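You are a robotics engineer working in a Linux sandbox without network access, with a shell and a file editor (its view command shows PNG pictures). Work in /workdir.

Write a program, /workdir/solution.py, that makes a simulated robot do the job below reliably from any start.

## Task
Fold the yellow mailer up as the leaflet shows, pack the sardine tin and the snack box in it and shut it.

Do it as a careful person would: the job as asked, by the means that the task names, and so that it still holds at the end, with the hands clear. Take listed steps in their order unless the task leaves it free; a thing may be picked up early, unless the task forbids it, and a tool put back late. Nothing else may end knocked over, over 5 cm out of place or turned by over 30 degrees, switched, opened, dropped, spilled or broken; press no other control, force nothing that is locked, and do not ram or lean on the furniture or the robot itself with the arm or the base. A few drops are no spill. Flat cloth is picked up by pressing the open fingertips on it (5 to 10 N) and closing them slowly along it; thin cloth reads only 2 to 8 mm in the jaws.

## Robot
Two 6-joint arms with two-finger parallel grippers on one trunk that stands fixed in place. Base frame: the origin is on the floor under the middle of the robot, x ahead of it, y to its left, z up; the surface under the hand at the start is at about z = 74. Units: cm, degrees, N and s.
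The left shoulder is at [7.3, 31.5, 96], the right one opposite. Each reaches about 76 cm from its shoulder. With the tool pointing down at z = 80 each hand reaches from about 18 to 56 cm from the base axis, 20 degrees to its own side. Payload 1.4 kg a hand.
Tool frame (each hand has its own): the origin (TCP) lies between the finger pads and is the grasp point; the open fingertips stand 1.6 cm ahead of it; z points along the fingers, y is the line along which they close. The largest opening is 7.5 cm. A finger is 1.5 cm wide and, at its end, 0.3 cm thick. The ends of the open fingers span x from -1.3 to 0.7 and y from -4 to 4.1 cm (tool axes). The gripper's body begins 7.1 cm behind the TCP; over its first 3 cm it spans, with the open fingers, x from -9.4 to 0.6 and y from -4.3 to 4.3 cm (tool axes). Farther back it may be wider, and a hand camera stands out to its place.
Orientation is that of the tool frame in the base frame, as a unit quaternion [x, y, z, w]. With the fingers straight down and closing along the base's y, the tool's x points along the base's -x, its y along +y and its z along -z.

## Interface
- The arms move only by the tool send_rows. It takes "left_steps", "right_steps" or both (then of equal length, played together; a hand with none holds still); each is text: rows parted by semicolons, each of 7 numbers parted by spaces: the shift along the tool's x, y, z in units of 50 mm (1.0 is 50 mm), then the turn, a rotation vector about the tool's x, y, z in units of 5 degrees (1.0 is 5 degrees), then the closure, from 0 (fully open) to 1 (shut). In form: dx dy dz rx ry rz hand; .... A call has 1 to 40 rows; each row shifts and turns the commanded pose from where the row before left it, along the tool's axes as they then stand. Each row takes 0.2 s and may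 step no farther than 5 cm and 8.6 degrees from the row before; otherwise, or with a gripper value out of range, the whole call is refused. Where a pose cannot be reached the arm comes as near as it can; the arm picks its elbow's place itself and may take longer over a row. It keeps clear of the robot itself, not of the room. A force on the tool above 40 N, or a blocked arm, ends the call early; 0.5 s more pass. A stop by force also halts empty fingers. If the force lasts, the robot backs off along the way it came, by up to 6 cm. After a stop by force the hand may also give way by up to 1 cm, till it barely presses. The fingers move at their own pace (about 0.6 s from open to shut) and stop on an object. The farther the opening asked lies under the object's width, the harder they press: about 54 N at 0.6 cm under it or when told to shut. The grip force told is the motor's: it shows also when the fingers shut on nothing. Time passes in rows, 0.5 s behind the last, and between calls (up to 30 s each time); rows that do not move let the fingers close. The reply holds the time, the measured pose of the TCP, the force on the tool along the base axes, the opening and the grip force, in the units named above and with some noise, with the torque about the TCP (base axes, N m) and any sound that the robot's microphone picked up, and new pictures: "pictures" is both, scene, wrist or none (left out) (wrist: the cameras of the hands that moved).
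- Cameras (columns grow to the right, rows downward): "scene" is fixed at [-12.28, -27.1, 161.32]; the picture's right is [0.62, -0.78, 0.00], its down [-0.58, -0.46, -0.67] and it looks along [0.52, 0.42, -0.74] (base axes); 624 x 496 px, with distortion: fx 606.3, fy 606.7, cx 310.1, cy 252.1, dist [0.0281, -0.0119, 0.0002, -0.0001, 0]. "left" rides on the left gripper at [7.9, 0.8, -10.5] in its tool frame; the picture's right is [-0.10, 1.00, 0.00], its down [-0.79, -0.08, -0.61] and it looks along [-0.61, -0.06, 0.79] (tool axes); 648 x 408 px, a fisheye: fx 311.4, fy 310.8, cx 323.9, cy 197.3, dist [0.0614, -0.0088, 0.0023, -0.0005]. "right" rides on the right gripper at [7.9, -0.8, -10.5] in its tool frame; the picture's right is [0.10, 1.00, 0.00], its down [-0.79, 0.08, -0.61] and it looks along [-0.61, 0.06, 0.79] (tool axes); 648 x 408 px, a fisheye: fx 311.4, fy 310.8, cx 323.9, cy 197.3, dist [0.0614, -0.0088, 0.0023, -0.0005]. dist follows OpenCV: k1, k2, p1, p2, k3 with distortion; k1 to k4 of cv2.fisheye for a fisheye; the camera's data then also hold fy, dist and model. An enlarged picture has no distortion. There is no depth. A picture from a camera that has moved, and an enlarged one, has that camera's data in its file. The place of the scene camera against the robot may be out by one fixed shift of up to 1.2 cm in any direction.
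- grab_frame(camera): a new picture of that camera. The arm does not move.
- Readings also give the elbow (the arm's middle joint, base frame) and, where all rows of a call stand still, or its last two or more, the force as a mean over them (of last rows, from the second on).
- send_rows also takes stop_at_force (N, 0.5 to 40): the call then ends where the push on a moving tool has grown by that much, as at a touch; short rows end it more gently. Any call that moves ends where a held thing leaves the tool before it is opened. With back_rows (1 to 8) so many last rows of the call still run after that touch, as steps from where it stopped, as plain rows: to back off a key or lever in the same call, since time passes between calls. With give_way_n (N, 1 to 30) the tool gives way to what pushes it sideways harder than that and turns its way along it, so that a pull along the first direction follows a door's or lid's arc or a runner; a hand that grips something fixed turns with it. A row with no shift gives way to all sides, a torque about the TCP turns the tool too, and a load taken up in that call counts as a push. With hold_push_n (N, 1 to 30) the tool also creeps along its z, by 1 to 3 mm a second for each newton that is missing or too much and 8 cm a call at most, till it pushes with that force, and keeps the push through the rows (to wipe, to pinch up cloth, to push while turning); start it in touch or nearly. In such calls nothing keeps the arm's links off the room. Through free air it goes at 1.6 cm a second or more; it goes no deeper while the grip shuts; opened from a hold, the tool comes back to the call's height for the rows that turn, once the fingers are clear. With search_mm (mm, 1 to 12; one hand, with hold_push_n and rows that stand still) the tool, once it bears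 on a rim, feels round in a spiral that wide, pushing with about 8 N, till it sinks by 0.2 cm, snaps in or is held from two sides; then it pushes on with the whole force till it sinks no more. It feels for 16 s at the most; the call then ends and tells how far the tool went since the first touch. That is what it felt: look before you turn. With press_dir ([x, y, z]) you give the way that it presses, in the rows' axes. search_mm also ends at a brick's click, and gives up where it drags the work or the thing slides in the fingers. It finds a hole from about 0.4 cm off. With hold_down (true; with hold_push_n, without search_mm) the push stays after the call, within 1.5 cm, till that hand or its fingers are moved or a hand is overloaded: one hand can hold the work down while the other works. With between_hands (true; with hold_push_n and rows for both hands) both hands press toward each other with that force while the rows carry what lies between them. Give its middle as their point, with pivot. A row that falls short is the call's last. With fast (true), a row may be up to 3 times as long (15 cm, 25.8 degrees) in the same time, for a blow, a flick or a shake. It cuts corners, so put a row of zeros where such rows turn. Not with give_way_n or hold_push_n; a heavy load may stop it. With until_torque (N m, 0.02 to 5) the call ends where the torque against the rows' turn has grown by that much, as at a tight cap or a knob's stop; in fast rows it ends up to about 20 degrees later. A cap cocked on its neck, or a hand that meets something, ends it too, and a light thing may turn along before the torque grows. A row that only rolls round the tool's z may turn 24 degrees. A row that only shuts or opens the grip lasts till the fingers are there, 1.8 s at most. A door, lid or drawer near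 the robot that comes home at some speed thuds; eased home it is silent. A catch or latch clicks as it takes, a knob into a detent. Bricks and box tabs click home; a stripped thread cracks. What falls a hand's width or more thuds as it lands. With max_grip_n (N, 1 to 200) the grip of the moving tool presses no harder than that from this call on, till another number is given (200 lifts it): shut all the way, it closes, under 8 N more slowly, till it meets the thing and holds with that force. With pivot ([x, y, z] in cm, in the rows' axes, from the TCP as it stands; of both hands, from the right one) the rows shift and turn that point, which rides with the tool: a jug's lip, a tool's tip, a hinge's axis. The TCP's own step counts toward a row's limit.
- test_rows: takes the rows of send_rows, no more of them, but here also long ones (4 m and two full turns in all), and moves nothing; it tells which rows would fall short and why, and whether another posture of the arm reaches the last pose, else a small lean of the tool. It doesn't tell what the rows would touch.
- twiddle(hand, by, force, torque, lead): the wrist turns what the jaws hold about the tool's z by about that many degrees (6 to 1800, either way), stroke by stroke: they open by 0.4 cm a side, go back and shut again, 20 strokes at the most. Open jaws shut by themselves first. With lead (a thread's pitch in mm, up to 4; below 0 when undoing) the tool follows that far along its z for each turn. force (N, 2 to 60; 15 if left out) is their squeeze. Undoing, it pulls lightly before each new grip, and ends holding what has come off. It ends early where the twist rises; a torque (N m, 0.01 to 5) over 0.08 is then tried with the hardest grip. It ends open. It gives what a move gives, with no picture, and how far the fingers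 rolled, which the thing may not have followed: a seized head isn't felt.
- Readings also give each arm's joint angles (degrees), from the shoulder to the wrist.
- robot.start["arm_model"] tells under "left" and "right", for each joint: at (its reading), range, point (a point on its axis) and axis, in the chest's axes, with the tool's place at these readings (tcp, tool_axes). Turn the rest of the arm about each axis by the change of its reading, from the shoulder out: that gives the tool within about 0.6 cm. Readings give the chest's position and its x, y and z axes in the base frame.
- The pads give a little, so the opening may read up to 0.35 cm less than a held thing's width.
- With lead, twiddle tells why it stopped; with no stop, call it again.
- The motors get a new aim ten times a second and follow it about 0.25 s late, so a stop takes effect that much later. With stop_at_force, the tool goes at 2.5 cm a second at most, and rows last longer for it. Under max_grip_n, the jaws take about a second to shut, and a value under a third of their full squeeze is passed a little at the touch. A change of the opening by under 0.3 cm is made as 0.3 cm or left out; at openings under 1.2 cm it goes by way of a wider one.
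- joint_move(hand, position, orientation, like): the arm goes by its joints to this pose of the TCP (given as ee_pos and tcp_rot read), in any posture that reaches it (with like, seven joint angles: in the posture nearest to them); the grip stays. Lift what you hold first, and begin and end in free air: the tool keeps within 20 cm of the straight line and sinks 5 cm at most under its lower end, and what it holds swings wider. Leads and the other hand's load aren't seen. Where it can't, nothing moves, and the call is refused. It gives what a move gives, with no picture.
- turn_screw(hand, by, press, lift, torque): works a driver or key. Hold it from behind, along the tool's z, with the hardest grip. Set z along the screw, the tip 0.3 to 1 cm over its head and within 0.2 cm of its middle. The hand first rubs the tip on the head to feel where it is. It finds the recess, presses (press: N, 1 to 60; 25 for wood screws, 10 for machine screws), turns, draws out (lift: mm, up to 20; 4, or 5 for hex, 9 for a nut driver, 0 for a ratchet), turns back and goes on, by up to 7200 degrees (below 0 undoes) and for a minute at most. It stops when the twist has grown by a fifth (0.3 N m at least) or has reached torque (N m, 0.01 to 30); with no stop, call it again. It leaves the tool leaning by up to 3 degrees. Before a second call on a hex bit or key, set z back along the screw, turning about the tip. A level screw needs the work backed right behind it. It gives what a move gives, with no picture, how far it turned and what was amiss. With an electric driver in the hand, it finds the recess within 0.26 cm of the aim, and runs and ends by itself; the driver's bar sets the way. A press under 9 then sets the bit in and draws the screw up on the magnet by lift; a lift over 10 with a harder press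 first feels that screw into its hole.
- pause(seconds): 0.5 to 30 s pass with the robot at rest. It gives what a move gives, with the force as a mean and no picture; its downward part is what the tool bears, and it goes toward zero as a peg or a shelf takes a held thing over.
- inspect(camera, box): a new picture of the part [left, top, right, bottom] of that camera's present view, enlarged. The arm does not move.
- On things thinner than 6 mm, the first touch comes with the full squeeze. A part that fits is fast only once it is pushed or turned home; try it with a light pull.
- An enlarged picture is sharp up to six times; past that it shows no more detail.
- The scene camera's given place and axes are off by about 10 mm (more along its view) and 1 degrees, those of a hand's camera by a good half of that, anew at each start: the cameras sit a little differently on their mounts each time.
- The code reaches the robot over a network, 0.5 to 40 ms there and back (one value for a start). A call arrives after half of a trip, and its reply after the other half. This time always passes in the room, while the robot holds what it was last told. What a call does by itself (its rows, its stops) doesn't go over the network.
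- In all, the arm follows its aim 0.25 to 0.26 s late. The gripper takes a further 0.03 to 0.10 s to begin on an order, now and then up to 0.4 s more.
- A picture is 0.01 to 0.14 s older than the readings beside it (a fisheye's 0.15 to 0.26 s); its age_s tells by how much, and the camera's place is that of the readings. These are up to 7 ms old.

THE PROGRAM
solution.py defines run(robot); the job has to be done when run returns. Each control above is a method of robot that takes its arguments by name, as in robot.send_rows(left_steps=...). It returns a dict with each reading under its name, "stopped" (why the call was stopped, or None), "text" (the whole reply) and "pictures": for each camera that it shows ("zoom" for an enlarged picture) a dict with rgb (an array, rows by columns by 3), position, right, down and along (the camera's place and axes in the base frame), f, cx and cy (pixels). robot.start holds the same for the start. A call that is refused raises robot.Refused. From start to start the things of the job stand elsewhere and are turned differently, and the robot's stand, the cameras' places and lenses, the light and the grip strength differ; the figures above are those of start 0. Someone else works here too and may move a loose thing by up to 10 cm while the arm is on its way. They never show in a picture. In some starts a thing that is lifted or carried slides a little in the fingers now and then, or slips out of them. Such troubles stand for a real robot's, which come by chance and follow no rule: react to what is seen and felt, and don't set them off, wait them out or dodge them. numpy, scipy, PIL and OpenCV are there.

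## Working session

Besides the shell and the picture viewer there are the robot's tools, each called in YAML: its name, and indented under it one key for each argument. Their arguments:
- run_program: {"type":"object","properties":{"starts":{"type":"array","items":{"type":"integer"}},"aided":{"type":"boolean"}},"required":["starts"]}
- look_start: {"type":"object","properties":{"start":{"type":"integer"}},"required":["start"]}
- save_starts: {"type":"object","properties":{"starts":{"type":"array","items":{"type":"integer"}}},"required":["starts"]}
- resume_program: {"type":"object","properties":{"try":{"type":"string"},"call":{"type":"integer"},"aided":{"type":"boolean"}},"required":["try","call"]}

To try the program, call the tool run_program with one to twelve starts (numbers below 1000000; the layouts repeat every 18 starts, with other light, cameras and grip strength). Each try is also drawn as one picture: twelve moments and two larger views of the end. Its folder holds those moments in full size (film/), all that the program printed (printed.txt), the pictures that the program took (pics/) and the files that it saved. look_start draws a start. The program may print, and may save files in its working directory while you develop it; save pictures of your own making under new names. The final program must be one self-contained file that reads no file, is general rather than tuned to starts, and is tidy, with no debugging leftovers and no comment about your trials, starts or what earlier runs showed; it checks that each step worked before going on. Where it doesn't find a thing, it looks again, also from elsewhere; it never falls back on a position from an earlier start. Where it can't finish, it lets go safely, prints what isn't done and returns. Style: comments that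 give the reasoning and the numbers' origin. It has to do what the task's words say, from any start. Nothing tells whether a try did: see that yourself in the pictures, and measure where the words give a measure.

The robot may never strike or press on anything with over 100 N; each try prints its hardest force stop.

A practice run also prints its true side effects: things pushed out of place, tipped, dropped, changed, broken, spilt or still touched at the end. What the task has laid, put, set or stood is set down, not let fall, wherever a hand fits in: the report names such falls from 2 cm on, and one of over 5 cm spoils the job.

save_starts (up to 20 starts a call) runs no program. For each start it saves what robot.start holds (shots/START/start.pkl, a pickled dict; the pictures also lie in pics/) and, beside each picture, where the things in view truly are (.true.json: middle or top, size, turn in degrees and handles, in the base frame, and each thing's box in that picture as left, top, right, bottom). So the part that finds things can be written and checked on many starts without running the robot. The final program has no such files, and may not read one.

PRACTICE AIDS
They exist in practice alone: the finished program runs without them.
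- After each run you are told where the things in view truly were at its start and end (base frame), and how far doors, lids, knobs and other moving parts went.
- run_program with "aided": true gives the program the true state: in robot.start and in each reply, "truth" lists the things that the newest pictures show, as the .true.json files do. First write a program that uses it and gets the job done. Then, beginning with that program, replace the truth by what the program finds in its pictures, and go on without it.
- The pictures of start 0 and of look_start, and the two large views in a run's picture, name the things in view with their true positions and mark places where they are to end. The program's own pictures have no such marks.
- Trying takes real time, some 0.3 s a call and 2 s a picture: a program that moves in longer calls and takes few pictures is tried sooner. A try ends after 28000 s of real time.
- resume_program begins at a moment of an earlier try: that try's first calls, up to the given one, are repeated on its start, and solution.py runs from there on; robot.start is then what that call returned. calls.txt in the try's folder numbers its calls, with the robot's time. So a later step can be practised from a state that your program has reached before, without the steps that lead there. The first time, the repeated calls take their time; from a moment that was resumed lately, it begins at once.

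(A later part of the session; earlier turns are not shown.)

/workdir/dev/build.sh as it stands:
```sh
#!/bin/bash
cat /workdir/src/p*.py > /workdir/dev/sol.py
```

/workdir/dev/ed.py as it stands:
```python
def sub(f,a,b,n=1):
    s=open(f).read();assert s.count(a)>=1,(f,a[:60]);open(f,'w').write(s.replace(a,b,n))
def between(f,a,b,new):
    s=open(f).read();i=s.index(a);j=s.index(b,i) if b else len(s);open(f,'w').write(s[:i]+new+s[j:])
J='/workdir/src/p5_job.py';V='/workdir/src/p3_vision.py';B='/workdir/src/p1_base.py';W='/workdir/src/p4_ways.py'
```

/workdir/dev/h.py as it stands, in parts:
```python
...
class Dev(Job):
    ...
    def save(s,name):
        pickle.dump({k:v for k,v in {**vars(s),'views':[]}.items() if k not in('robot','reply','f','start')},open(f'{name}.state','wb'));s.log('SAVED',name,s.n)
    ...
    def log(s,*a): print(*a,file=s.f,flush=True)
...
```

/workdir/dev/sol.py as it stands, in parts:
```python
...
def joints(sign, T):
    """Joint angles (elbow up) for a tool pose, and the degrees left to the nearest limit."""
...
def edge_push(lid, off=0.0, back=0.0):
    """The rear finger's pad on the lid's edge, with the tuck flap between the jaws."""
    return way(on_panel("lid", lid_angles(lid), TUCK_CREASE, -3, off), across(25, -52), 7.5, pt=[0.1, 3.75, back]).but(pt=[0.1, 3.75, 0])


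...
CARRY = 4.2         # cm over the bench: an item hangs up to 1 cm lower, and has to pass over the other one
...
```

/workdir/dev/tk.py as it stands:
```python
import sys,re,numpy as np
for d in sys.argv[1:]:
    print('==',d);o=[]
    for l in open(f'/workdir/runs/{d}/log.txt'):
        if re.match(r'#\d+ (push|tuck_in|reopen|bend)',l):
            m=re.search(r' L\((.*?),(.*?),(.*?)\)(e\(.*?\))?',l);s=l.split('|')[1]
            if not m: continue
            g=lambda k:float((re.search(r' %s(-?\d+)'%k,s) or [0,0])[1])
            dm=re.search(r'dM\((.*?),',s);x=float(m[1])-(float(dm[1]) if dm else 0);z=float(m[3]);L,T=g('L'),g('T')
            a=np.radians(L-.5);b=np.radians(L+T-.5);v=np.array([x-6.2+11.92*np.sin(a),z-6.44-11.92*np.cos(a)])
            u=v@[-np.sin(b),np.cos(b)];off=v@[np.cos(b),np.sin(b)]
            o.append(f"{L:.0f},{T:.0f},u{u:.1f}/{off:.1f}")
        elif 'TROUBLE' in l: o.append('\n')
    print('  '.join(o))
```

```bash
cd /workdir && dev/lg 80 19 0 800 | grep -v 'push:\|place_back' | cut -c1-150; python3 dev/tk.py 080_start19
```

```text
SAVED 16 641
#642 locate:1011 t971 L(-5.8,8.2,20.1) o7.49 | BW90 FW90 rW95 T63 dM(-0.2,-0.2,-2)
  MEASURE err(-0.28,0.08,-0.1) prior(0.2,0.2,2) lid 3>2.1/-1.3 tuck 64>64.0/62.6 122 0.64 
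#649 locate:1011 t983 L(-6.2,7.8,20.2) o7.49 | BW90 FW90 rW95 T63 dM(0.1,-0.1,0)
  MEASURE err(-0.26,0.07,-0.3) prior(-0.1,0.1,-0) lid 2>3.6/-0.3 tuck 64>64.0/62.6 141 0.71 
#652 ease_lid:1387 t990 L(2.7,0.5,22.5) o7.49 | BW90 FW90 rW95 T63 dM(0.3,-0.1,0)
#653 ease_lid:1388 t991 L(8.0,-3.0,18.7)F(-7,4,4) o7.49 | BW90 FW90 L-6 rW95 T74 dM(0.2,0.0,-2)
#654 ease_lid:1388 t991 L(8.0,-3.0,18.7) o7.49 | BW90 FW90 L-6 rW95 T74 dM(0.2,0.0,-2)
#655 ease_lid:1388 t992 L(8.0,-3.1,18.4) o7.49 | BW89 FW90 L-6 rW95 T76 dM(0.3,0.0,-3)
#656 ease_lid:1390 t997 L(-2.5,-2.0,13.6)e(0.5,1.0,-0.4)F(2,2,5) o7.49 | BW91 FW90 L49 rW95 T50 dM(0.0,0.1,-3)t3
#658 ease_lid:1393 t1002 L(-1.4,0.4,22.0)e(-0.1,-0.0,-0.7) o7.49 | BW90 FW90 L21 rW95 T66 dM(-0.3,-0.0,-4)
#659 locate:1011 t1005 L(-6.1,7.9,20.0) o7.49 | BW90 FW90 L21 rW95 T66 dM(-0.3,-0.0,-4)
  MEASURE err(-0.15,0.28,0.0) prior(0.2,0.0,4) lid 20>22.1/20.6 tuck 64>65.8/66.1 124 0.59 
#662 tuck_in:1419 t1011 L(-1.9,-3.0,20.4)e(-0.1,0.0,-0.5) o7.49 | BW90 FW90 L21 rW95 T66 dM(0.2,-0.3,-0)
#663 tuck_in:1420 t1012 L(-2.0,-3.0,18.3)e(-0.1,0.0,-0.5) o7.49 | BW90 FW90 L21 rW95 T66 dM(0.2,-0.3,-0)
#664 tuck_in:1420 t1013 L(-2.0,-3.0,18.3)e(-0.0,0.0,-0.5) o7.49 | BW90 FW90 L21 rW95 T66 dM(0.2,-0.3,-0)
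#665 tuck_in:1420 t1013 L(-2.0,-2.9,18.5) o7.49 | BW90 FW90 L21 rW95 T66 dM(0.2,-0.3,-0)
#687 tuck_in:1438 t1037 L(-6.9,-2.9,15.0)F(6,-3,1) o7.49 | BW91 FW89 L86 rW95 T94 dM(0.6,-0.1,1)
#688 locate:1011 t1039 L(-6.6,7.4,19.9)e(-0.0,-0.0,-0.4) o7.49 | BW91 FW89 L86 rW95 T94 dM(0.6,-0.1,1)
  MEASURE err(-0.01,0.24,0.2) prior(-0.6,0.1,-1) lid 86>85.4/85.9 tuck 90>90.0/93.5 157 0.69 
#691 shut:1372 t1042 L(-3.6,-0.0,11.6)e(-0.1,-0.0,-0.4)F(-7,5,-1) o1.98 | BW91 FW89 L86 rW95 T94 dM(0.0,-0.2,-0)
#692 shut:1373 t1043 L(-3.6,0.1,9.5)e(-0.1,0.1,-0.5)F(5,-2,-0) o1.98 | BW91 FW89 L86 rW95 T94 dM(0.0,-0.2,-0)
#693 shut:1373 t1044 L(-3.6,0.1,9.6)e(-0.1,0.1,-0.4) o1.98 | BW91 FW89 L86 rW95 T94 dM(0.0,-0.2,-0)
#694 shut:1373 t1044 L(-3.7,-0.0,9.6)e(-0.2,-0.0,-0.4) o1.98 | BW91 FW89 L86 rW95 T94 dM(0.0,-0.2,-0)
#695 shut:1375 t1046 L(-3.9,0.3,6.5)e(-0.4,0.3,-0.1)F(0,0,5) o1.98 | BW91 FW89 L91 rW95 T88 dM(0.0,-0.2,-0)
#696 shut:1375 t1047 L(-4.0,0.3,6.3)e(-0.5,0.3,-0.3)F(-3,1,12) o1.98 | BW91 FW89 L91 rW95 T88 dM(0.0,-0.2,-0)
#697 shut:1377 t1048 L(-3.4,-0.2,9.2) o1.98 | BW91 FW89 L91 rW95 T88 dM(0.0,-0.2,-0)
#698 remove_backstop:1330 t1050 R(10.8,-18.9,7.9) o0.0 | BW91 FW89 L91 rW95 T88 dM(0.0,-0.2,-0)
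#699 remove_backstop:1331 t1053 R(-1.9,-27.1,14.0) o2.99 | BW91 FW89 L91 rW95 T88 dM(0.0,-0.2,-0)
#700 locate:1011 t1054 L(-6.3,7.5,20.1) o7.49 | FW89 L91 rW95 T88 dM(0.0,-0.2,-0)
  MEASURE err(-0.13,0.17,0.3) prior(-0.0,0.2,0) lid 90>85.8/91.1 179 0.7 
SAVED 17 702
DONE
#704 withdraw:1641 t1061 R(-5.1,-32.1,28.4) o2.99 | L91 rW95 dM(0.1,-0.2,-0)
END rW95 t 1062
== 080_start19
21,66,u4.3/2.5  21,66,u4.3/0.4  21,66,u4.3/0.4  21,66,u4.3/0.6  26,70,u4.2/0.4  31,71,u4.3/0.3  35,77,u4.3/0.2  36,85,u4.4/0.2  39,94,u4.2/0.3  39,94,u4.2/0.2  40,99,u4.3/0.2  36,106,u5.8/0.2  38,110,u4.5/0.3  42,116,u4.2/0.4  51,117,u4.1/0.3  57,118,u4.4/0.4  57,117,u4.4/0.4  64,117,u4.4/0.5  65,116,u4.4/0.5  70,103,u3.2/0.6  71,103,u3.2/0.6  84,95,u1.2/0.9  84,95,u1.2/0.9  86,94,u0.9/1.7  86,94,u0.9/2.0  86,94,u-7.6/1.9
```

```bash
cd /workdir && sed -i 's/across(25, -52), 7.5, pt=\[0.1, 3.75, back\]/across(25, -47), 7.5, pt=[0.1, 3.75, back]/' src/p4_ways.py && dev/build.sh && cat > dev/exp.py <<'E'
from h import *
import sol
class D(Dev):
    k=0
    def tuck_in(s,*a):
        s.k+=1;T,c=sol.TUCK_PUSH,sol.corner_pinch
        if s.k==1: sol.TUCK_PUSH=T[:-1];sol.corner_pinch=lambda l,t:c(l,92)
        try: super().tuck_in(*a)
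        finally: sol.TUCK_PUSH,sol.corner_pinch=T,c
    def reopen(s,arm):
        s.save('r%d'%s.k);super().reopen(arm)
def run(robot):
    d=D(robot,load=(76,16))
    d.run(16)
E
```

```text
(no output)
```

resume_program:
  try: "076_start19"
  call: 641
  aided: true

```text
start 19: the program ran to its end; ended at 1106 s after 140 calls; force stops 0; side effects: none; picture: runs/081_start19/film.png
truly, at the start (base frame, cm): yellow mailer middle [32.8, -5.6, 74.1], turned -96.0 degrees; sardine tin middle [54.8, 18.3, 75.0], turned -156.0 degrees; yellow mailer inside top [33.2, -5.7, 74.3], turned -96.0 degrees; snack box middle [62.7, -32.1, 75.0], turned -28.0 degrees; yellow mailer right wall top middle [30.9, -22.5, 74.1], turned to 0.0 degrees (shut 90.0, open 0.0); yellow mailer right inner wall middle [30.5, -25.9, 74.1], turned to 0.0 degrees (shut 90.0, open 0.0); yellow mailer right outer wall middle [31.3, -19.0, 74.1], turned to 0.0 degrees (shut 90.0, open 0.0); yellow mailer right back ear middle [40.5, -19.3, 74.1], turned to 0.0 degrees (shut 90.0, open 0.0); yellow mailer right front ear middle [22.3, -17.3, 74.1], turned to -0.0 degrees (shut 90.0, open 0.0); saltine stack middle [45.2, 43.2, 78.3], turned -83.0 degrees; yellow mailer right lid wing middle [49.9, -19.2, 74.1], turned to 0.0 degrees (shut 90.0, open 0.0); tomato paste can middle [45.2, 52.0, 78.3], turned -83.0 degrees; yellow mailer back wall middle [42.1, -6.7, 74.1], turned to -0.0 degrees (shut 90.0, open 0.0); yellow mailer front wall middle [23.6, -4.6, 74.1], turned to 0.0 degrees (shut 90.0, open 0.0); yellow mailer lid middle [51.1, -7.7, 74.1], turned to -0.0 degrees (shut 90.0, open 0.0); salsa jar middle [54.0, 43.2, 78.0], turned -97.0 degrees
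truly, at the end (base frame, cm): saltine stack middle [45.2, 43.2, 78.3], turned -83.0 degrees; tomato paste can middle [45.2, 52.0, 78.3], turned -83.0 degrees; salsa jar middle [54.0, 43.2, 78.0], turned -97.0 degrees; drying sachet pack middle [49.2, -56.0, 79.2], turned -83.0 degrees; yellow mailer right wall top middle [37.9, -11.6, 80.5], turned to 89.5 degrees (shut 90.0, open 0.0); saltine stack middle [54.0, 52.0, 78.3], turned -97.0 degrees; yellow mailer right outer wall middle [37.9, -11.9, 77.3], turned to 89.6 degrees (shut 90.0, open 0.0); yellow mailer right inner wall middle [38.0, -11.2, 77.4], turned to 89.9 degrees (shut 90.0, open 0.0); yellow mailer left wall top middle [41.9, 8.1, 80.4], turned to 91.0 degrees (shut 90.0, open 0.0); bag clip pack middle [57.2, -53.5, 79.2], turned -86.0 degrees; yellow mailer left outer wall middle [42.0, 8.4, 77.3], turned to 89.6 degrees (shut 90.0, open 0.0); tomato paste can middle [62.8, 43.2, 78.3], turned -97.0 degrees; yellow mailer left lid wing middle [41.8, 7.2, 77.9], turned to 91.6 degrees (shut 90.0, open 0.0); salsa jar middle [62.8, 52.0, 78.0], turned -83.0 degrees; yellow mailer lid middle [40.0, -1.8, 80.2], turned to 91.4 degrees (shut 90.0, open 0.0); yellow mailer front wall middle [33.9, -0.5, 77.3], turned to 89.6 degrees (shut 90.0, open 0.0)
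truly, parts that move: yellow mailer right wall top turns from 90 (shut) to 0 (open) degrees: 0 at the start, 0 to 89.5 on the way, 89.5 at the end; yellow mailer right inner wall turns from 90 (shut) to 0 (open) degrees: 0 at the start, 0 to 89.9 on the way, 89.9 at the end; yellow mailer right outer wall turns from 90 (shut) to 0 (open) degrees: 0 at the start, 0 to 89.6 on the way, 89.6 at the end; yellow mailer right back ear turns from 90 (shut) to 0 (open) degrees: 0 at the start, 0 to 0 on the way, 0 at the end; yellow mailer right front ear turns from 90 (shut) to 0 (open) degrees: -0 at the start, -0 to 89.5 on the way, 89.5 at the end; yellow mailer right lid wing turns from 90 (shut) to 0 (open) degrees: 0 at the start, 0 to 95.3 on the way, 95.1 at the end; yellow mailer back wall turns from 90 (shut) to 0 (open) degrees: -0 at the start, -0 to 91.2 on the way, 90.8 at the end; yellow mailer front wall turns from 90 (shut) to 0 (open) degrees: 0 at the start, 0 to 90.5 on the way, 89.6 at the end
Trying to shut the lid: the lid crease is bent by only 57 degrees.
Trying to shut the lid: stopped in row 1 (left hand): the held thing left the tool; the commanded pose is now the measured one.
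```

```bash
cd /workdir && dev/lg 81 19 0 900 | grep -v 'push:\|place_back\|tuck_in:\|remove_b\|withdraw\|shut:1' | cut -c1-150; python3 dev/tk.py 081_start19
```

```text
SAVED 16 641
#642 locate:1011 t919 L(-5.4,8.2,19.8)e(0.3,0.1,-0.5) o7.49 | BW90 FW90 L2 rW95 T41 dM(0.1,-0.2,-1)
  MEASURE err(0.19,-0.04,-0.7) prior(-0.1,0.2,1) lid 2>4.1/1.6 tuck 41>43.6/40.8 122 0.54 
#675 locate:1011 t956 L(-5.7,8.0,19.8)e(0.3,0.0,-0.5) o7.49 | BW91 FW90 L51 rW95 T52 dM(-1.3,0.1,-0)
  MEASURE err(0.52,0.11,0.2) prior(1.4,-0.1,0) lid 86>56.5/51.0 tuck 90>43.2/51.6 90 0.68 
#681 locate:1011 t967 L(-5.7,8.1,19.9)e(0.2,0.1,-0.4) o7.49 | BW91 FW90 L51 rW95 T52 dM(-0.7,-0.1,-1)
  MEASURE err(0.12,0.09,-0.1) prior(0.7,0.1,1) lid 57>55.3/50.9 tuck 43>47.2/51.6 131 0.78 
#690 locate:1011 t981 L(-6.0,7.8,19.8)e(0.2,0.0,-0.5) o7.49 | BW91 FW90 L51 rW95 T52 dM(-0.1,0.0,0)
  MEASURE err(0.13,0.10,-0.1) prior(0.1,-0.0,-0) lid 55>55.0/50.9 tuck 47>48.0/51.6 140 0.79 
SAVED r1 692
#693 reopen:1400 t985 L(-11.0,-2.9,16.7)e(0.1,0.1,-0.5) o7.49 | BW91 FW90 L51 rW95 T52 dM(-0.1,-0.1,0)
#694 reopen:1401 t986 L(-11.0,-2.9,11.7)e(0.1,0.1,-0.5) o7.49 | BW91 FW90 L51 rW95 T52 dM(-0.1,-0.1,0)
#695 reopen:1401 t986 L(-11.2,-2.7,11.6)e(-0.1,0.3,-0.6) o7.49 | BW91 FW90 L51 rW95 T52 dM(-0.1,-0.1,0)
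#696 reopen:1401 t987 L(-11.1,-3.0,12.2) o7.49 | BW91 FW90 L51 rW95 T52 dM(-0.1,-0.1,0)
#697 reopen:1402 t991 L(5.7,-2.7,23.6)e(-1.5,0.3,0.3) o7.49 | BW89 FW90 L-13 rW95 T34 dM(-0.5,0.1,-1)
#699 reopen:1404 t998 L(-6.6,-2.8,25.7)e(-0.6,0.2,0.7) o7.49 | BW89 FW90 L2 rW95 T40 dM(-0.5,0.1,-2)
#700 locate:1011 t1000 L(-6.0,7.9,19.8)e(0.2,0.1,-0.5)F(-4,2,-3) o7.49 | BW89 FW90 L2 rW95 T40 dM(-0.5,0.1,-2)
  MEASURE err(-0.09,0.16,0.7) prior(0.5,-0.0,2) lid 20>3.5/2.0 tuck 48>48.5/40.0 150 0.62 
#727 locate:1011 t1037 L(-6.1,7.7,20.0) o7.49 | BW91 FW90 L24 rW95 T60 dM(0.4,-0.5,-2)
  MEASURE err(-0.17,-0.09,-0.3) prior(-0.4,0.5,2) lid 50>27.2/24.2 tuck 60>59.8/59.9 162 0.63 
#736 locate:1011 t1051 L(-6.4,7.4,20.2) o7.49 | BW91 FW90 L24 rW95 T60 dM(-0.1,0.0,-1)
  MEASURE err(-0.17,0.02,0.7) prior(0.1,-0.0,1) lid 27>27.1/24.1 tuck 60>59.5/59.9 122 0.58 
#763 locate:1011 t1082 L(-6.2,7.6,20.2)e(0.3,0.1,-0.1) o7.24 | BW91 FW90 L85 rW95 T94 dM(0.2,-0.1,0)
  MEASURE err(0.08,0.44,-0.5) prior(-0.2,0.1,-0) lid 86>85.2/85.1 tuck 90>90.0/94.2 129 0.64 
#775 locate:1011 t1098 L(-6.4,7.5,20.1) o7.49 | BW91 FW90 L91 rW95 T88 dM(-0.1,-0.3,0)
  MEASURE err(0.07,0.17,-0.4) prior(0.1,0.3,-0) lid 90>85.8/91.4 184 0.72 
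SAVED 17 777
DONE
END rW95 t 1106
== 081_start19
2,41,u4.1/2.8  2,41,u3.8/0.5  2,41,u4.2/0.8  2,41,u4.2/0.6  10,49,u3.8/0.2  11,49,u3.7/0.2  22,56,u3.6/0.3  32,56,u3.5/0.1  38,63,u3.5/-0.1  43,73,u3.4/0.0  43,73,u3.5/-0.0  46,91,u3.3/0.2  46,94,u3.3/0.2  45,94,u3.4/0.1  44,91,u3.4/-0.0  45,91,u3.4/-0.0  46,91,u3.5/0.0  46,91,u3.5/0.0  57,90,u3.5/-0.1  56,88,u3.3/-0.0  65,88,u3.4/0.1  73,89,u3.5/0.0  76,78,u2.6/0.1  79,74,u2.4/0.2  85,59,u1.4/0.1  85,58,u1.5/0.2  85,55,u1.4/0.1  86,55,u1.3/0.2  86,55,u1.2/-0.1  51,52,u2.3/1.1  
  51,52,u7.1/4.3  51,52,u8.2/-0.6  51,52,u8.4/-0.6  51,52,u8.2/-0.0  -13,34,u6.2/-0.7  2,40,u13.4/-4.1  2,40,u4.5/2.0  4,44,u3.6/0.6  4,44,u3.7/0.7  4,44,u3.7/0.7  15,48,u3.7/0.6  26,51,u3.5/0.4  32,56,u3.6/0.2  38,67,u3.3/0.1  42,79,u3.4/0.2  43,79,u3.4/0.3  46,88,u3.3/0.3  48,100,u3.3/0.3  49,92,u3.3/0.2  52,97,u3.0/0.2  53,101,u3.0/0.4  54,106,u2.8/0.3  60,104,u2.9/0.3  61,104,u2.8/0.3  62,104,u3.1/0.5  62,94,u1.4/-1.1  
  24,60,u4.4/2.2  24,60,u4.4/0.3  24,60,u4.4/0.4  24,60,u4.7/0.3  29,63,u4.4/0.2  34,65,u4.3/0.2  37,72,u4.3/0.1  38,81,u4.3/0.1  40,89,u4.2/0.2  42,97,u4.1/0.2  44,104,u4.1/0.3  43,109,u4.2/0.3  46,117,u3.7/0.3  54,117,u3.7/0.3  62,117,u3.7/0.4  70,117,u3.7/0.5  68,106,u3.5/0.2  72,103,u3.1/0.2  82,96,u1.6/0.4  82,96,u1.6/0.3  84,95,u1.3/0.9  84,95,u1.2/1.1  85,94,u1.1/1.1  85,94,u-7.4/1.5
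```

```bash
cd /workdir && sed -i 's/        for _ in range(5):\n            try:/XX/' src/p5_job.py && PYTHONPATH=dev python3 -c "
from ed import *
sub(J,'''        for _ in range(5):
            try:
                step''','''        for _ in range(6):
            try:
                step''')" && dev/build.sh && cat > dev/exp.py <<'E'
from h import *
class D(Dev):
    def jaws(s,arm,*a):
        super().jaws(arm,*a)
        if a[0]==2.8: s.log('Q',arm.q,joints(arm.sign,arm.command),arm.trim,s.reply[arm.name+'_joint angles'])
def run(robot):
    if 'start21' in os.getcwd(): d=D(robot,load=(78,8));d.clicks=0;d.run(8,10)
    else: d=D(robot,load=(78,9));d.clicks=0;d.run(9,10)
E
```

```text
(no output)
```

resume_program:
  try: "078_start21"
  call: 440
  aided: true

```text
start 21: the program ran to its end; ended at 838 s after 107 calls; force stops 0; side effects: mailer front is still touched; picture: runs/082_start21/film.png
truly, at the start (base frame, cm): yellow mailer middle [28.6, -4.1, 74.1], turned -79.0 degrees; sardine tin middle [58.8, 21.6, 75.0], turned 63.0 degrees; yellow mailer inside top [28.9, -4.1, 74.3], turned -79.0 degrees; snack box middle [46.9, -27.2, 75.0], turned 46.0 degrees; tomato paste can middle [45.2, 52.0, 78.3], turned -83.0 degrees; saltine stack middle [45.2, 43.2, 78.3], turned -83.0 degrees; saltine stack middle [54.0, 52.0, 78.3], turned -97.0 degrees; drying sachet pack middle [49.2, -56.0, 79.2], turned -83.0 degrees; salsa jar middle [54.0, 43.2, 78.0], turned -97.0 degrees; crossbar middle [45.2, -75.0, 75.2], turned -90.0 degrees; bag clip pack middle [57.2, -53.5, 79.2], turned -86.0 degrees; storage caddy middle [51.2, 69.5, 77.0], turned -90.0 degrees; salsa jar middle [62.8, 52.0, 78.0], turned -83.0 degrees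; tomato paste can middle [62.8, 43.2, 78.3], turned -97.0 degrees; yellow mailer right inner wall middle [32.5, -24.2, 74.1], turned to 0.0 degrees (shut 90.0, open 0.0); jar label pack middle [65.2, -56.0, 79.2], turned -96.0 degrees
truly, at the end (base frame, cm): yellow mailer middle [40.1, -5.6, 74.2], turned -95.0 degrees; yellow mailer inside top [40.5, -5.6, 74.3], turned -95.0 degrees; snack box middle [31.8, 57.0, 75.0], turned 0.0 degrees; yellow mailer front wall middle [34.0, -5.0, 77.3], turned to 89.7 degrees (shut 90.0, open 0.0); yellow mailer right inner wall middle [39.2, -15.2, 77.3], turned to 89.1 degrees (shut 90.0, open 0.0); yellow mailer right outer wall middle [39.1, -15.9, 77.3], turned to 89.6 degrees (shut 90.0, open 0.0); yellow mailer right wall top middle [39.2, -15.6, 80.5], turned to 90.3 degrees (shut 90.0, open 0.0); yellow mailer back wall middle [46.3, -6.2, 77.3], turned to 89.2 degrees (shut 90.0, open 0.0); yellow mailer left front ear middle [37.7, 4.7, 77.2], turned to 89.5 degrees (shut 90.0, open 0.0); yellow mailer lid middle [46.4, -6.2, 86.5], turned to 0.5 degrees (shut 90.0, open 0.0); yellow mailer left inner wall middle [41.0, 4.0, 77.4], turned to 89.9 degrees (shut 90.0, open 0.0); yellow mailer right lid wing middle [45.0, -17.7, 86.5], turned to 6.6 degrees (shut 90.0, open 0.0); yellow mailer left wall top middle [41.1, 4.4, 80.5], turned to 89.4 degrees (shut 90.0, open 0.0); yellow mailer left outer wall middle [41.1, 4.7, 77.3], turned to 89.6 degrees (shut 90.0, open 0.0); yellow mailer left back ear middle [44.5, 4.0, 77.2], turned to 89.5 degrees (shut 90.0, open 0.0); yellow mailer left lid wing middle [47.5, 5.3, 86.6], turned to -0.8 degrees (shut 90.0, open 0.0)
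truly, parts that move: yellow mailer right inner wall turns from 90 (shut) to 0 (open) degrees: 0 at the start, 0 to 111.8 on the way, 89.1 at the end; yellow mailer right wall top turns from 90 (shut) to 0 (open) degrees: 0 at the start, 0 to 90.6 on the way, 90.3 at the end; yellow mailer right outer wall turns from 90 (shut) to 0 (open) degrees: 0 at the start, 0 to 90.4 on the way, 89.6 at the end; yellow mailer right front ear turns from 90 (shut) to 0 (open) degrees: -0 at the start, -0 to 163.4 on the way, 89.5 at the end; yellow mailer right back ear turns from 90 (shut) to 0 (open) degrees: 0 at the start, -12.3 to 155.3 on the way, 89.5 at the end; yellow mailer left inner wall turns from 90 (shut) to 0 (open) degrees: 0 at the start, -0.1 to 108.4 on the way, 89.9 at the end; yellow mailer left wall top turns from 90 (shut) to 0 (open) degrees: 0 at the start, 0 to 98.9 on the way, 89.4 at the end; yellow mailer left back ear turns from 90 (shut) to 0 (open) degrees: 0 at the start, -1.2 to 157.3 on the way, 89.5 at the end
```

resume_program:
  try: "078_start30"
  call: 385
  aided: true

```text
start 30: the program ran to its end; ended at 682 s after 68 calls; force stops 1, the hardest at 40 N; side effects: mailer front is still touched; picture: runs/083_start30/film.png
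truly, at the start (base frame, cm): yellow mailer middle [33.7, -1.3, 74.1], turned -67.0 degrees; sardine tin middle [43.9, 23.3, 75.2], turned 142.0 degrees; yellow mailer inside top [34.1, -1.2, 74.3], turned -67.0 degrees; snack box middle [55.3, -25.0, 75.0], turned 114.0 degrees; yellow mailer left wall top middle [27.0, 14.3, 74.1], turned to -0.0 degrees (shut 90.0, open 0.0); yellow mailer left outer wall middle [28.4, 11.1, 74.1], turned to -0.0 degrees (shut 90.0, open 0.0); yellow mailer left inner wall middle [25.6, 17.4, 74.1], turned to -0.0 degrees (shut 90.0, open 0.0); yellow mailer left back ear middle [37.1, 14.0, 74.1], turned to 0.0 degrees (shut 90.0, open 0.0); yellow mailer left front ear middle [20.2, 6.7, 74.1], turned to -0.0 degrees (shut 90.0, open 0.0); yellow mailer left lid wing middle [46.2, 16.6, 74.1], turned to -0.0 degrees (shut 90.0, open 0.0); yellow mailer back wall middle [42.3, 2.4, 74.1], turned to -0.0 degrees (shut 90.0, open 0.0); yellow mailer front wall middle [25.2, -5.0, 74.1], turned to 0.0 degrees (shut 90.0, open 0.0); yellow mailer lid middle [50.7, 6.0, 74.1], turned to -0.0 degrees (shut 90.0, open 0.0); drying sachet pack middle [49.2, -56.0, 79.2], turned -83.0 degrees; saltine stack middle [45.2, 43.2, 78.3], turned -83.0 degrees; yellow mailer tuck flap middle [58.7, 9.4, 74.1], turned to -0.0 degrees (shut 90.0, open 0.0)
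truly, at the end (base frame, cm): yellow mailer middle [40.6, -3.9, 74.2], turned -95.0 degrees; yellow mailer inside top [41.0, -4.0, 74.3], turned -95.0 degrees; yellow mailer front wall middle [34.5, -3.4, 77.3], turned to 90.0 degrees (shut 90.0, open 0.0); yellow mailer right inner wall middle [39.8, -13.5, 77.3], turned to 88.9 degrees (shut 90.0, open 0.0); yellow mailer right outer wall middle [39.7, -14.2, 77.3], turned to 89.6 degrees (shut 90.0, open 0.0); yellow mailer right wall top middle [39.7, -13.9, 80.5], turned to 90.4 degrees (shut 90.0, open 0.0); yellow mailer back wall middle [46.7, -4.5, 77.3], turned to 89.3 degrees (shut 90.0, open 0.0); yellow mailer left front ear middle [38.0, 6.3, 77.2], turned to 89.5 degrees (shut 90.0, open 0.0); yellow mailer left inner wall middle [41.4, 5.7, 77.4], turned to 89.5 degrees (shut 90.0, open 0.0); yellow mailer lid middle [46.8, -4.5, 86.4], turned to 0.2 degrees (shut 90.0, open 0.0); yellow mailer right lid wing middle [45.6, -15.9, 86.5], turned to 6.0 degrees (shut 90.0, open 0.0); yellow mailer left wall top middle [41.4, 6.1, 80.5], turned to 89.9 degrees (shut 90.0, open 0.0); yellow mailer left outer wall middle [41.5, 6.4, 77.3], turned to 89.6 degrees (shut 90.0, open 0.0); yellow mailer left back ear middle [44.9, 5.8, 77.2], turned to 89.5 degrees (shut 90.0, open 0.0); yellow mailer left lid wing middle [47.8, 7.0, 86.5], turned to -0.7 degrees (shut 90.0, open 0.0); yellow mailer tuck flap middle [47.0, -4.5, 95.2], turned to -1.0 degrees (shut 90.0, open 0.0)
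truly, parts that move: yellow mailer left wall top turns from 90 (shut) to 0 (open) degrees: -0 at the start, -0 to 99.7 on the way, 89.9 at the end; yellow mailer left outer wall turns from 90 (shut) to 0 (open) degrees: -0 at the start, -0 to 90.4 on the way, 89.6 at the end; yellow mailer left inner wall turns from 90 (shut) to 0 (open) degrees: -0 at the start, -0 to 106.3 on the way, 89.5 at the end; yellow mailer left back ear turns from 90 (shut) to 0 (open) degrees: 0 at the start, -1.7 to 156.8 on the way, 89.5 at the end; yellow mailer left front ear turns from 90 (shut) to 0 (open) degrees: -0 at the start, -0 to 156.2 on the way, 89.5 at the end; yellow mailer left lid wing turns from 90 (shut) to 0 (open) degrees: -0 at the start, -0.8 to -0 on the way, -0.7 at the end; yellow mailer back wall turns from 90 (shut) to 0 (open) degrees: -0 at the start, -0 to 143.1 on the way, 89.3 at the end; yellow mailer front wall turns from 90 (shut) to 0 (open) degrees: 0 at the start, 0 to 112.5 on the way, 90 at the end
```

```bash
cd /workdir && for a in "82 21" "83 30"; do dev/lg $a | grep -E 'press|lock_side|TROUBLE|^Q|reach|click|SAVED|Error|File' | cut -c1-150; done
```

```text
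SAVED 8 440
#464 lock_side:1287 t732 L(-5.6,3.9,2.9)e(0.5,-0.7,0.3)F(-2,4,4) o0.2 | BW84 FW86 rI70 rW7 dM(0.8,-0.4,-2)t1
#465 lock_side:1288 t733 R(2.9,-10.3,1.7)e(0.4,-0.4,0.5) o0.83 | BW84 FW87 rI112 rW7 rP68 dM(1.2,-0.3,-1)t2
#467 press:1283 t735 R(-3.5,-10.2,7.4)e(0.5,-0.3,0.8)F(-0,-1,15) o0.9 | BW84 FW87 rI108 rW7 rP72 dM(1.1,-0.3,-1)t2
#468 press:1283 t736 R(-3.4,-10.3,7.3)e(0.6,-0.4,0.7)F(-1,0,22) o0.92 | BW85 FW87 rI100 rW7 rP81 dM(1.1,-0.3,-1)t1 heard: click, click
#469 press:1283 t737 R(-3.2,-10.1,7.3)e(0.8,-0.2,0.7)F(-0,1,15) o1.41 | BW88 FW86 rI94 rW7 rP86 dM(1.1,-0.2,-1)
#470 press:1283 t738 R(-3.4,-10.3,7.1)e(0.6,-0.4,0.5)F(0,0,21) o1.41 | BW88 FW86 rW7 dM(1.1,-0.2,-1)
#471 lock_side:1294 t740 R(3.1,-10.6,1.9)e(0.6,-0.7,0.3) o1.43 | BW88 FW86 rW7 dM(1.1,-0.3,-1)
SAVED 9 477
Q [-35.14  26.99 129.84  -3.95 -30.82  50.79] (array([-35.85,  28.01, 130.03,  -3.5 , -29.74,  50.29]), np.float64(44.9744373548921)) [-1.26  2.    1.
SAVED 10 514
#534 lock_side:1287 t824 R(-5.8,-4.6,2.5) o0.2 | BW88 FW87 lI61 lP98 dM(0.3,-0.0,2)
#535 lock_side:1288 t825 L(3.1,9.9,1.8)e(0.6,0.0,0.6) o0.85 | BW88 FW88 lI108 lP72 dM(0.8,-0.3,1)t2
#537 press:1283 t827 L(-3.6,9.7,7.2)e(0.4,-0.2,0.6)F(-2,-1,15) o0.92 | BW88 FW88 lI106 lP75 dM(0.8,-0.3,1)t2
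#538 press:1283 t828 L(-3.6,9.6,7.0)e(0.4,-0.3,0.4)F(-1,-2,20) o0.92 | BW88 FW88 lI99 lP81 dM(0.7,-0.3,1)t1 heard: click, click
#539 press:1283 t830 L(-3.4,9.5,7.0)e(0.6,-0.4,0.4)F(-3,-1,15) o1.39 | BW89 FW87 lI94 lP85 dM(0.7,-0.3,1)
#540 press:1283 t831 L(-3.6,9.4,6.8)e(0.4,-0.5,0.2)F(-1,-1,20) o1.39 | BW89 FW87 dM(0.7,-0.3,1)
#541 lock_side:1294 t832 L(3.4,10.0,1.9)e(0.9,0.1,0.3) o1.43 | FW88 dM(0.6,-0.3,1)t1
SAVED 11 547
SAVED 9 385
#389 jaws t596 L(-6.1,4.6,2.8) o2.81 | BW88 FW90 lBE-2 dM(0.2,0.1,-0) left hand out of reach, approached as far as the arm can: row 1 (row 1: the arm 
Q [-31.91  22.64 132.86  -8.23 -37.75  49.11] (array([-31.91,  22.64, 132.86,  -8.23, -37.75,  49.11]), np.float64(42.13568669312494)) [0. 0. 0. 0. 0.
SAVED 10 421
#440 lock_side:1287 t667 R(-5.8,-4.3,2.6) o0.2 | BW88 FW88 lI59 lP99 dM(0.3,-0.1,1)
#441 lock_side:1288 t668 L(3.0,9.9,1.8)e(0.5,-0.0,0.6) o0.84 | BW88 FW88 lI106 lP74 dM(0.9,-0.3,0)t2
#443 press:1283 t671 L(-3.7,9.8,7.1)e(0.3,-0.1,0.5)F(-4,2,16) o0.93 | BW89 FW88 lI100 lP80 dM(0.9,-0.3,0)t2 heard: click, click
#444 press:1283 t672 L(-3.6,9.6,6.9)e(0.4,-0.3,0.3)F(-2,-2,22) o0.9 | BW89 FW88 lI100 lP80 dM(0.9,-0.3,0)t2
#445 press:1283 t673 L(-3.5,9.6,6.9)e(0.5,-0.3,0.3)F(-2,0,18) o1.42 | BW89 FW87 dM(0.8,-0.3,0)
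#446 press:1283 t674 L(-3.5,9.6,6.7)e(0.5,-0.3,0.1)F(-3,-1,24) o1.39 | FW87 dM(0.8,-0.3,0)
#447 lock_side:1294 t675 L(3.4,9.9,1.8)e(0.9,-0.0,0.2) o1.42 | BW89 FW88 dM(0.8,-0.3,0)t1
SAVED 11 453
```

```bash
cd /workdir && dev/lg 83 30 386 412 | cut -c1-130; printf 'from h import *\ndef run(robot):\n    Dev(robot).run()\n' > dev/exp.py; dev/build.sh; cp dev/sol.py bak/sol083.py
```

```text
#386 let_go:1097 t592 L(-6.1,4.3,2.7)F(-3,2,6) o0.2 | BW88 FW90 lBE-2 dM(0.2,0.2,1)
#387 let_go:1097 t593 L(-6.0,4.2,2.7)F(-2,2,5) o0.2 | BW88 FW90 lBE-2 dM(0.3,0.1,1)
#388 let_go:1097 t594 L(-6.1,4.2,2.7)F(-1,1,6) o0.2 | BW88 FW90 lBE-2 dM(0.3,0.1,1)
#389 jaws t596 L(-6.1,4.6,2.8) o2.81 | BW88 FW90 lBE-2 dM(0.2,0.1,-0) left hand out of reach, approached as far as the arm can: ro
Q [-31.91  22.64 132.86  -8.23 -37.75  49.11] (array([-31.91,  22.64, 132.86,  -8.23, -37.75,  49.11]), np.float64(42.135686693124
#390 let_go:1101 t597 L(-8.0,13.6,9.2)e(-1.8,1.4,-2.3) o2.81 | BW88 FW90 lBE-2 rW6 dM(-0.8,1.2,-0)
#391 hold_for:1119 t598 L(-3.7,28.3,11.9)e(-1.7,1.3,-2.1) o3.1 | lBE-2 rW6 dM(-0.8,1.2,-0)
#392 locate:1011 t600 R(-5.3,-8.2,20.5)e(-0.1,0.2,0.3)F(-5,-4,-2) o7.51 | rW6 dM(-0.8,1.2,-0)
  MEASURE err(-0.35,-0.05,-0.7) prior(0.8,-1.2,0) 148 0.78 
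#395 take_hold:1087 t603 R(-6.2,-4.0,8.8) o2.99 | BW88 FW90 rW6 dM(0.3,0.1,1)
#396 take_hold:1088 t604 R(-6.2,-4.0,3.0)e(-0.1,0.2,0.4) o2.99 | BW88 FW90 rW6 dM(0.3,0.1,1)
#397 take_hold:1088 t605 R(-6.2,-4.2,2.5) o2.99 | BW88 FW90 rW6 dM(0.3,0.1,1)
#399 jaws t606 R(-6.1,-4.2,2.5) o0.2 | BW88 FW90 rW6 dM(0.0,0.0,-0)
#400 carry:1105 t607 R(-6.2,-4.3,2.7) o0.2 | BW88 FW90 rW6 dM(-0.0,-0.2,-0)
#401 carry:1107 t609 R(-6.3,-4.4,2.7) o0.2 | BW88 FW90 rW6 dM(-0.2,-0.2,0)t1
#402 carry:1108 t610 R(-6.1,-4.3,2.6) o0.2 | BW88 FW90 rW6 dM(-0.1,-0.1,0)
#403 locate:1011 t611 L(-6.9,9.6,17.9)e(-1.6,1.2,-2.3) o7.51 | BW88 FW90 rW6 dM(-0.1,0.0,-0)
  MEASURE err(-0.09,0.10,-1.0) prior(0.1,-0.0,0) back 88>87.8/88.2 116 0.72 
#406 fold_ears:1206 t615 L(-8.2,19.1,6.1) o0.0 | BW88 FW90 dM(0.1,-0.1,1)
#407 fold_ears:1208 t616 L(-8.0,18.2,3.2) o0.0 | BW88 FW90 lBE-2 dM(0.1,-0.1,1)
#408 fold_ears:1208 t616 L(-8.0,18.0,3.2) o0.0 | BW88 FW90 lBE-2 dM(0.1,-0.1,1)
#409 fold_ears:1208 t617 L(-8.0,18.0,3.0) o0.0 | BW88 FW90 lBE-2 dM(0.1,-0.1,1)
#410 fold_ears:1209 t623 L(-3.7,6.3,2.8)e(0.5,0.3,-0.3) o0.0 | BW88 FW90 lBE-2 lFE156 dM(0.4,-0.3,-0)
#411 fold_ears:1210 t625 L(-0.9,14.1,4.9) o0.0 | FW90 lBE-2 lFE87 dM(0.4,-0.3,-0)
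#412 fold_ears:1213 t628 L(8.8,22.3,7.1)e(-0.2,0.3,0.1)F(-8,-3,2) o0.0 | BW88 FW90 lBE-2 dM(0.2,-0.1,1)
```

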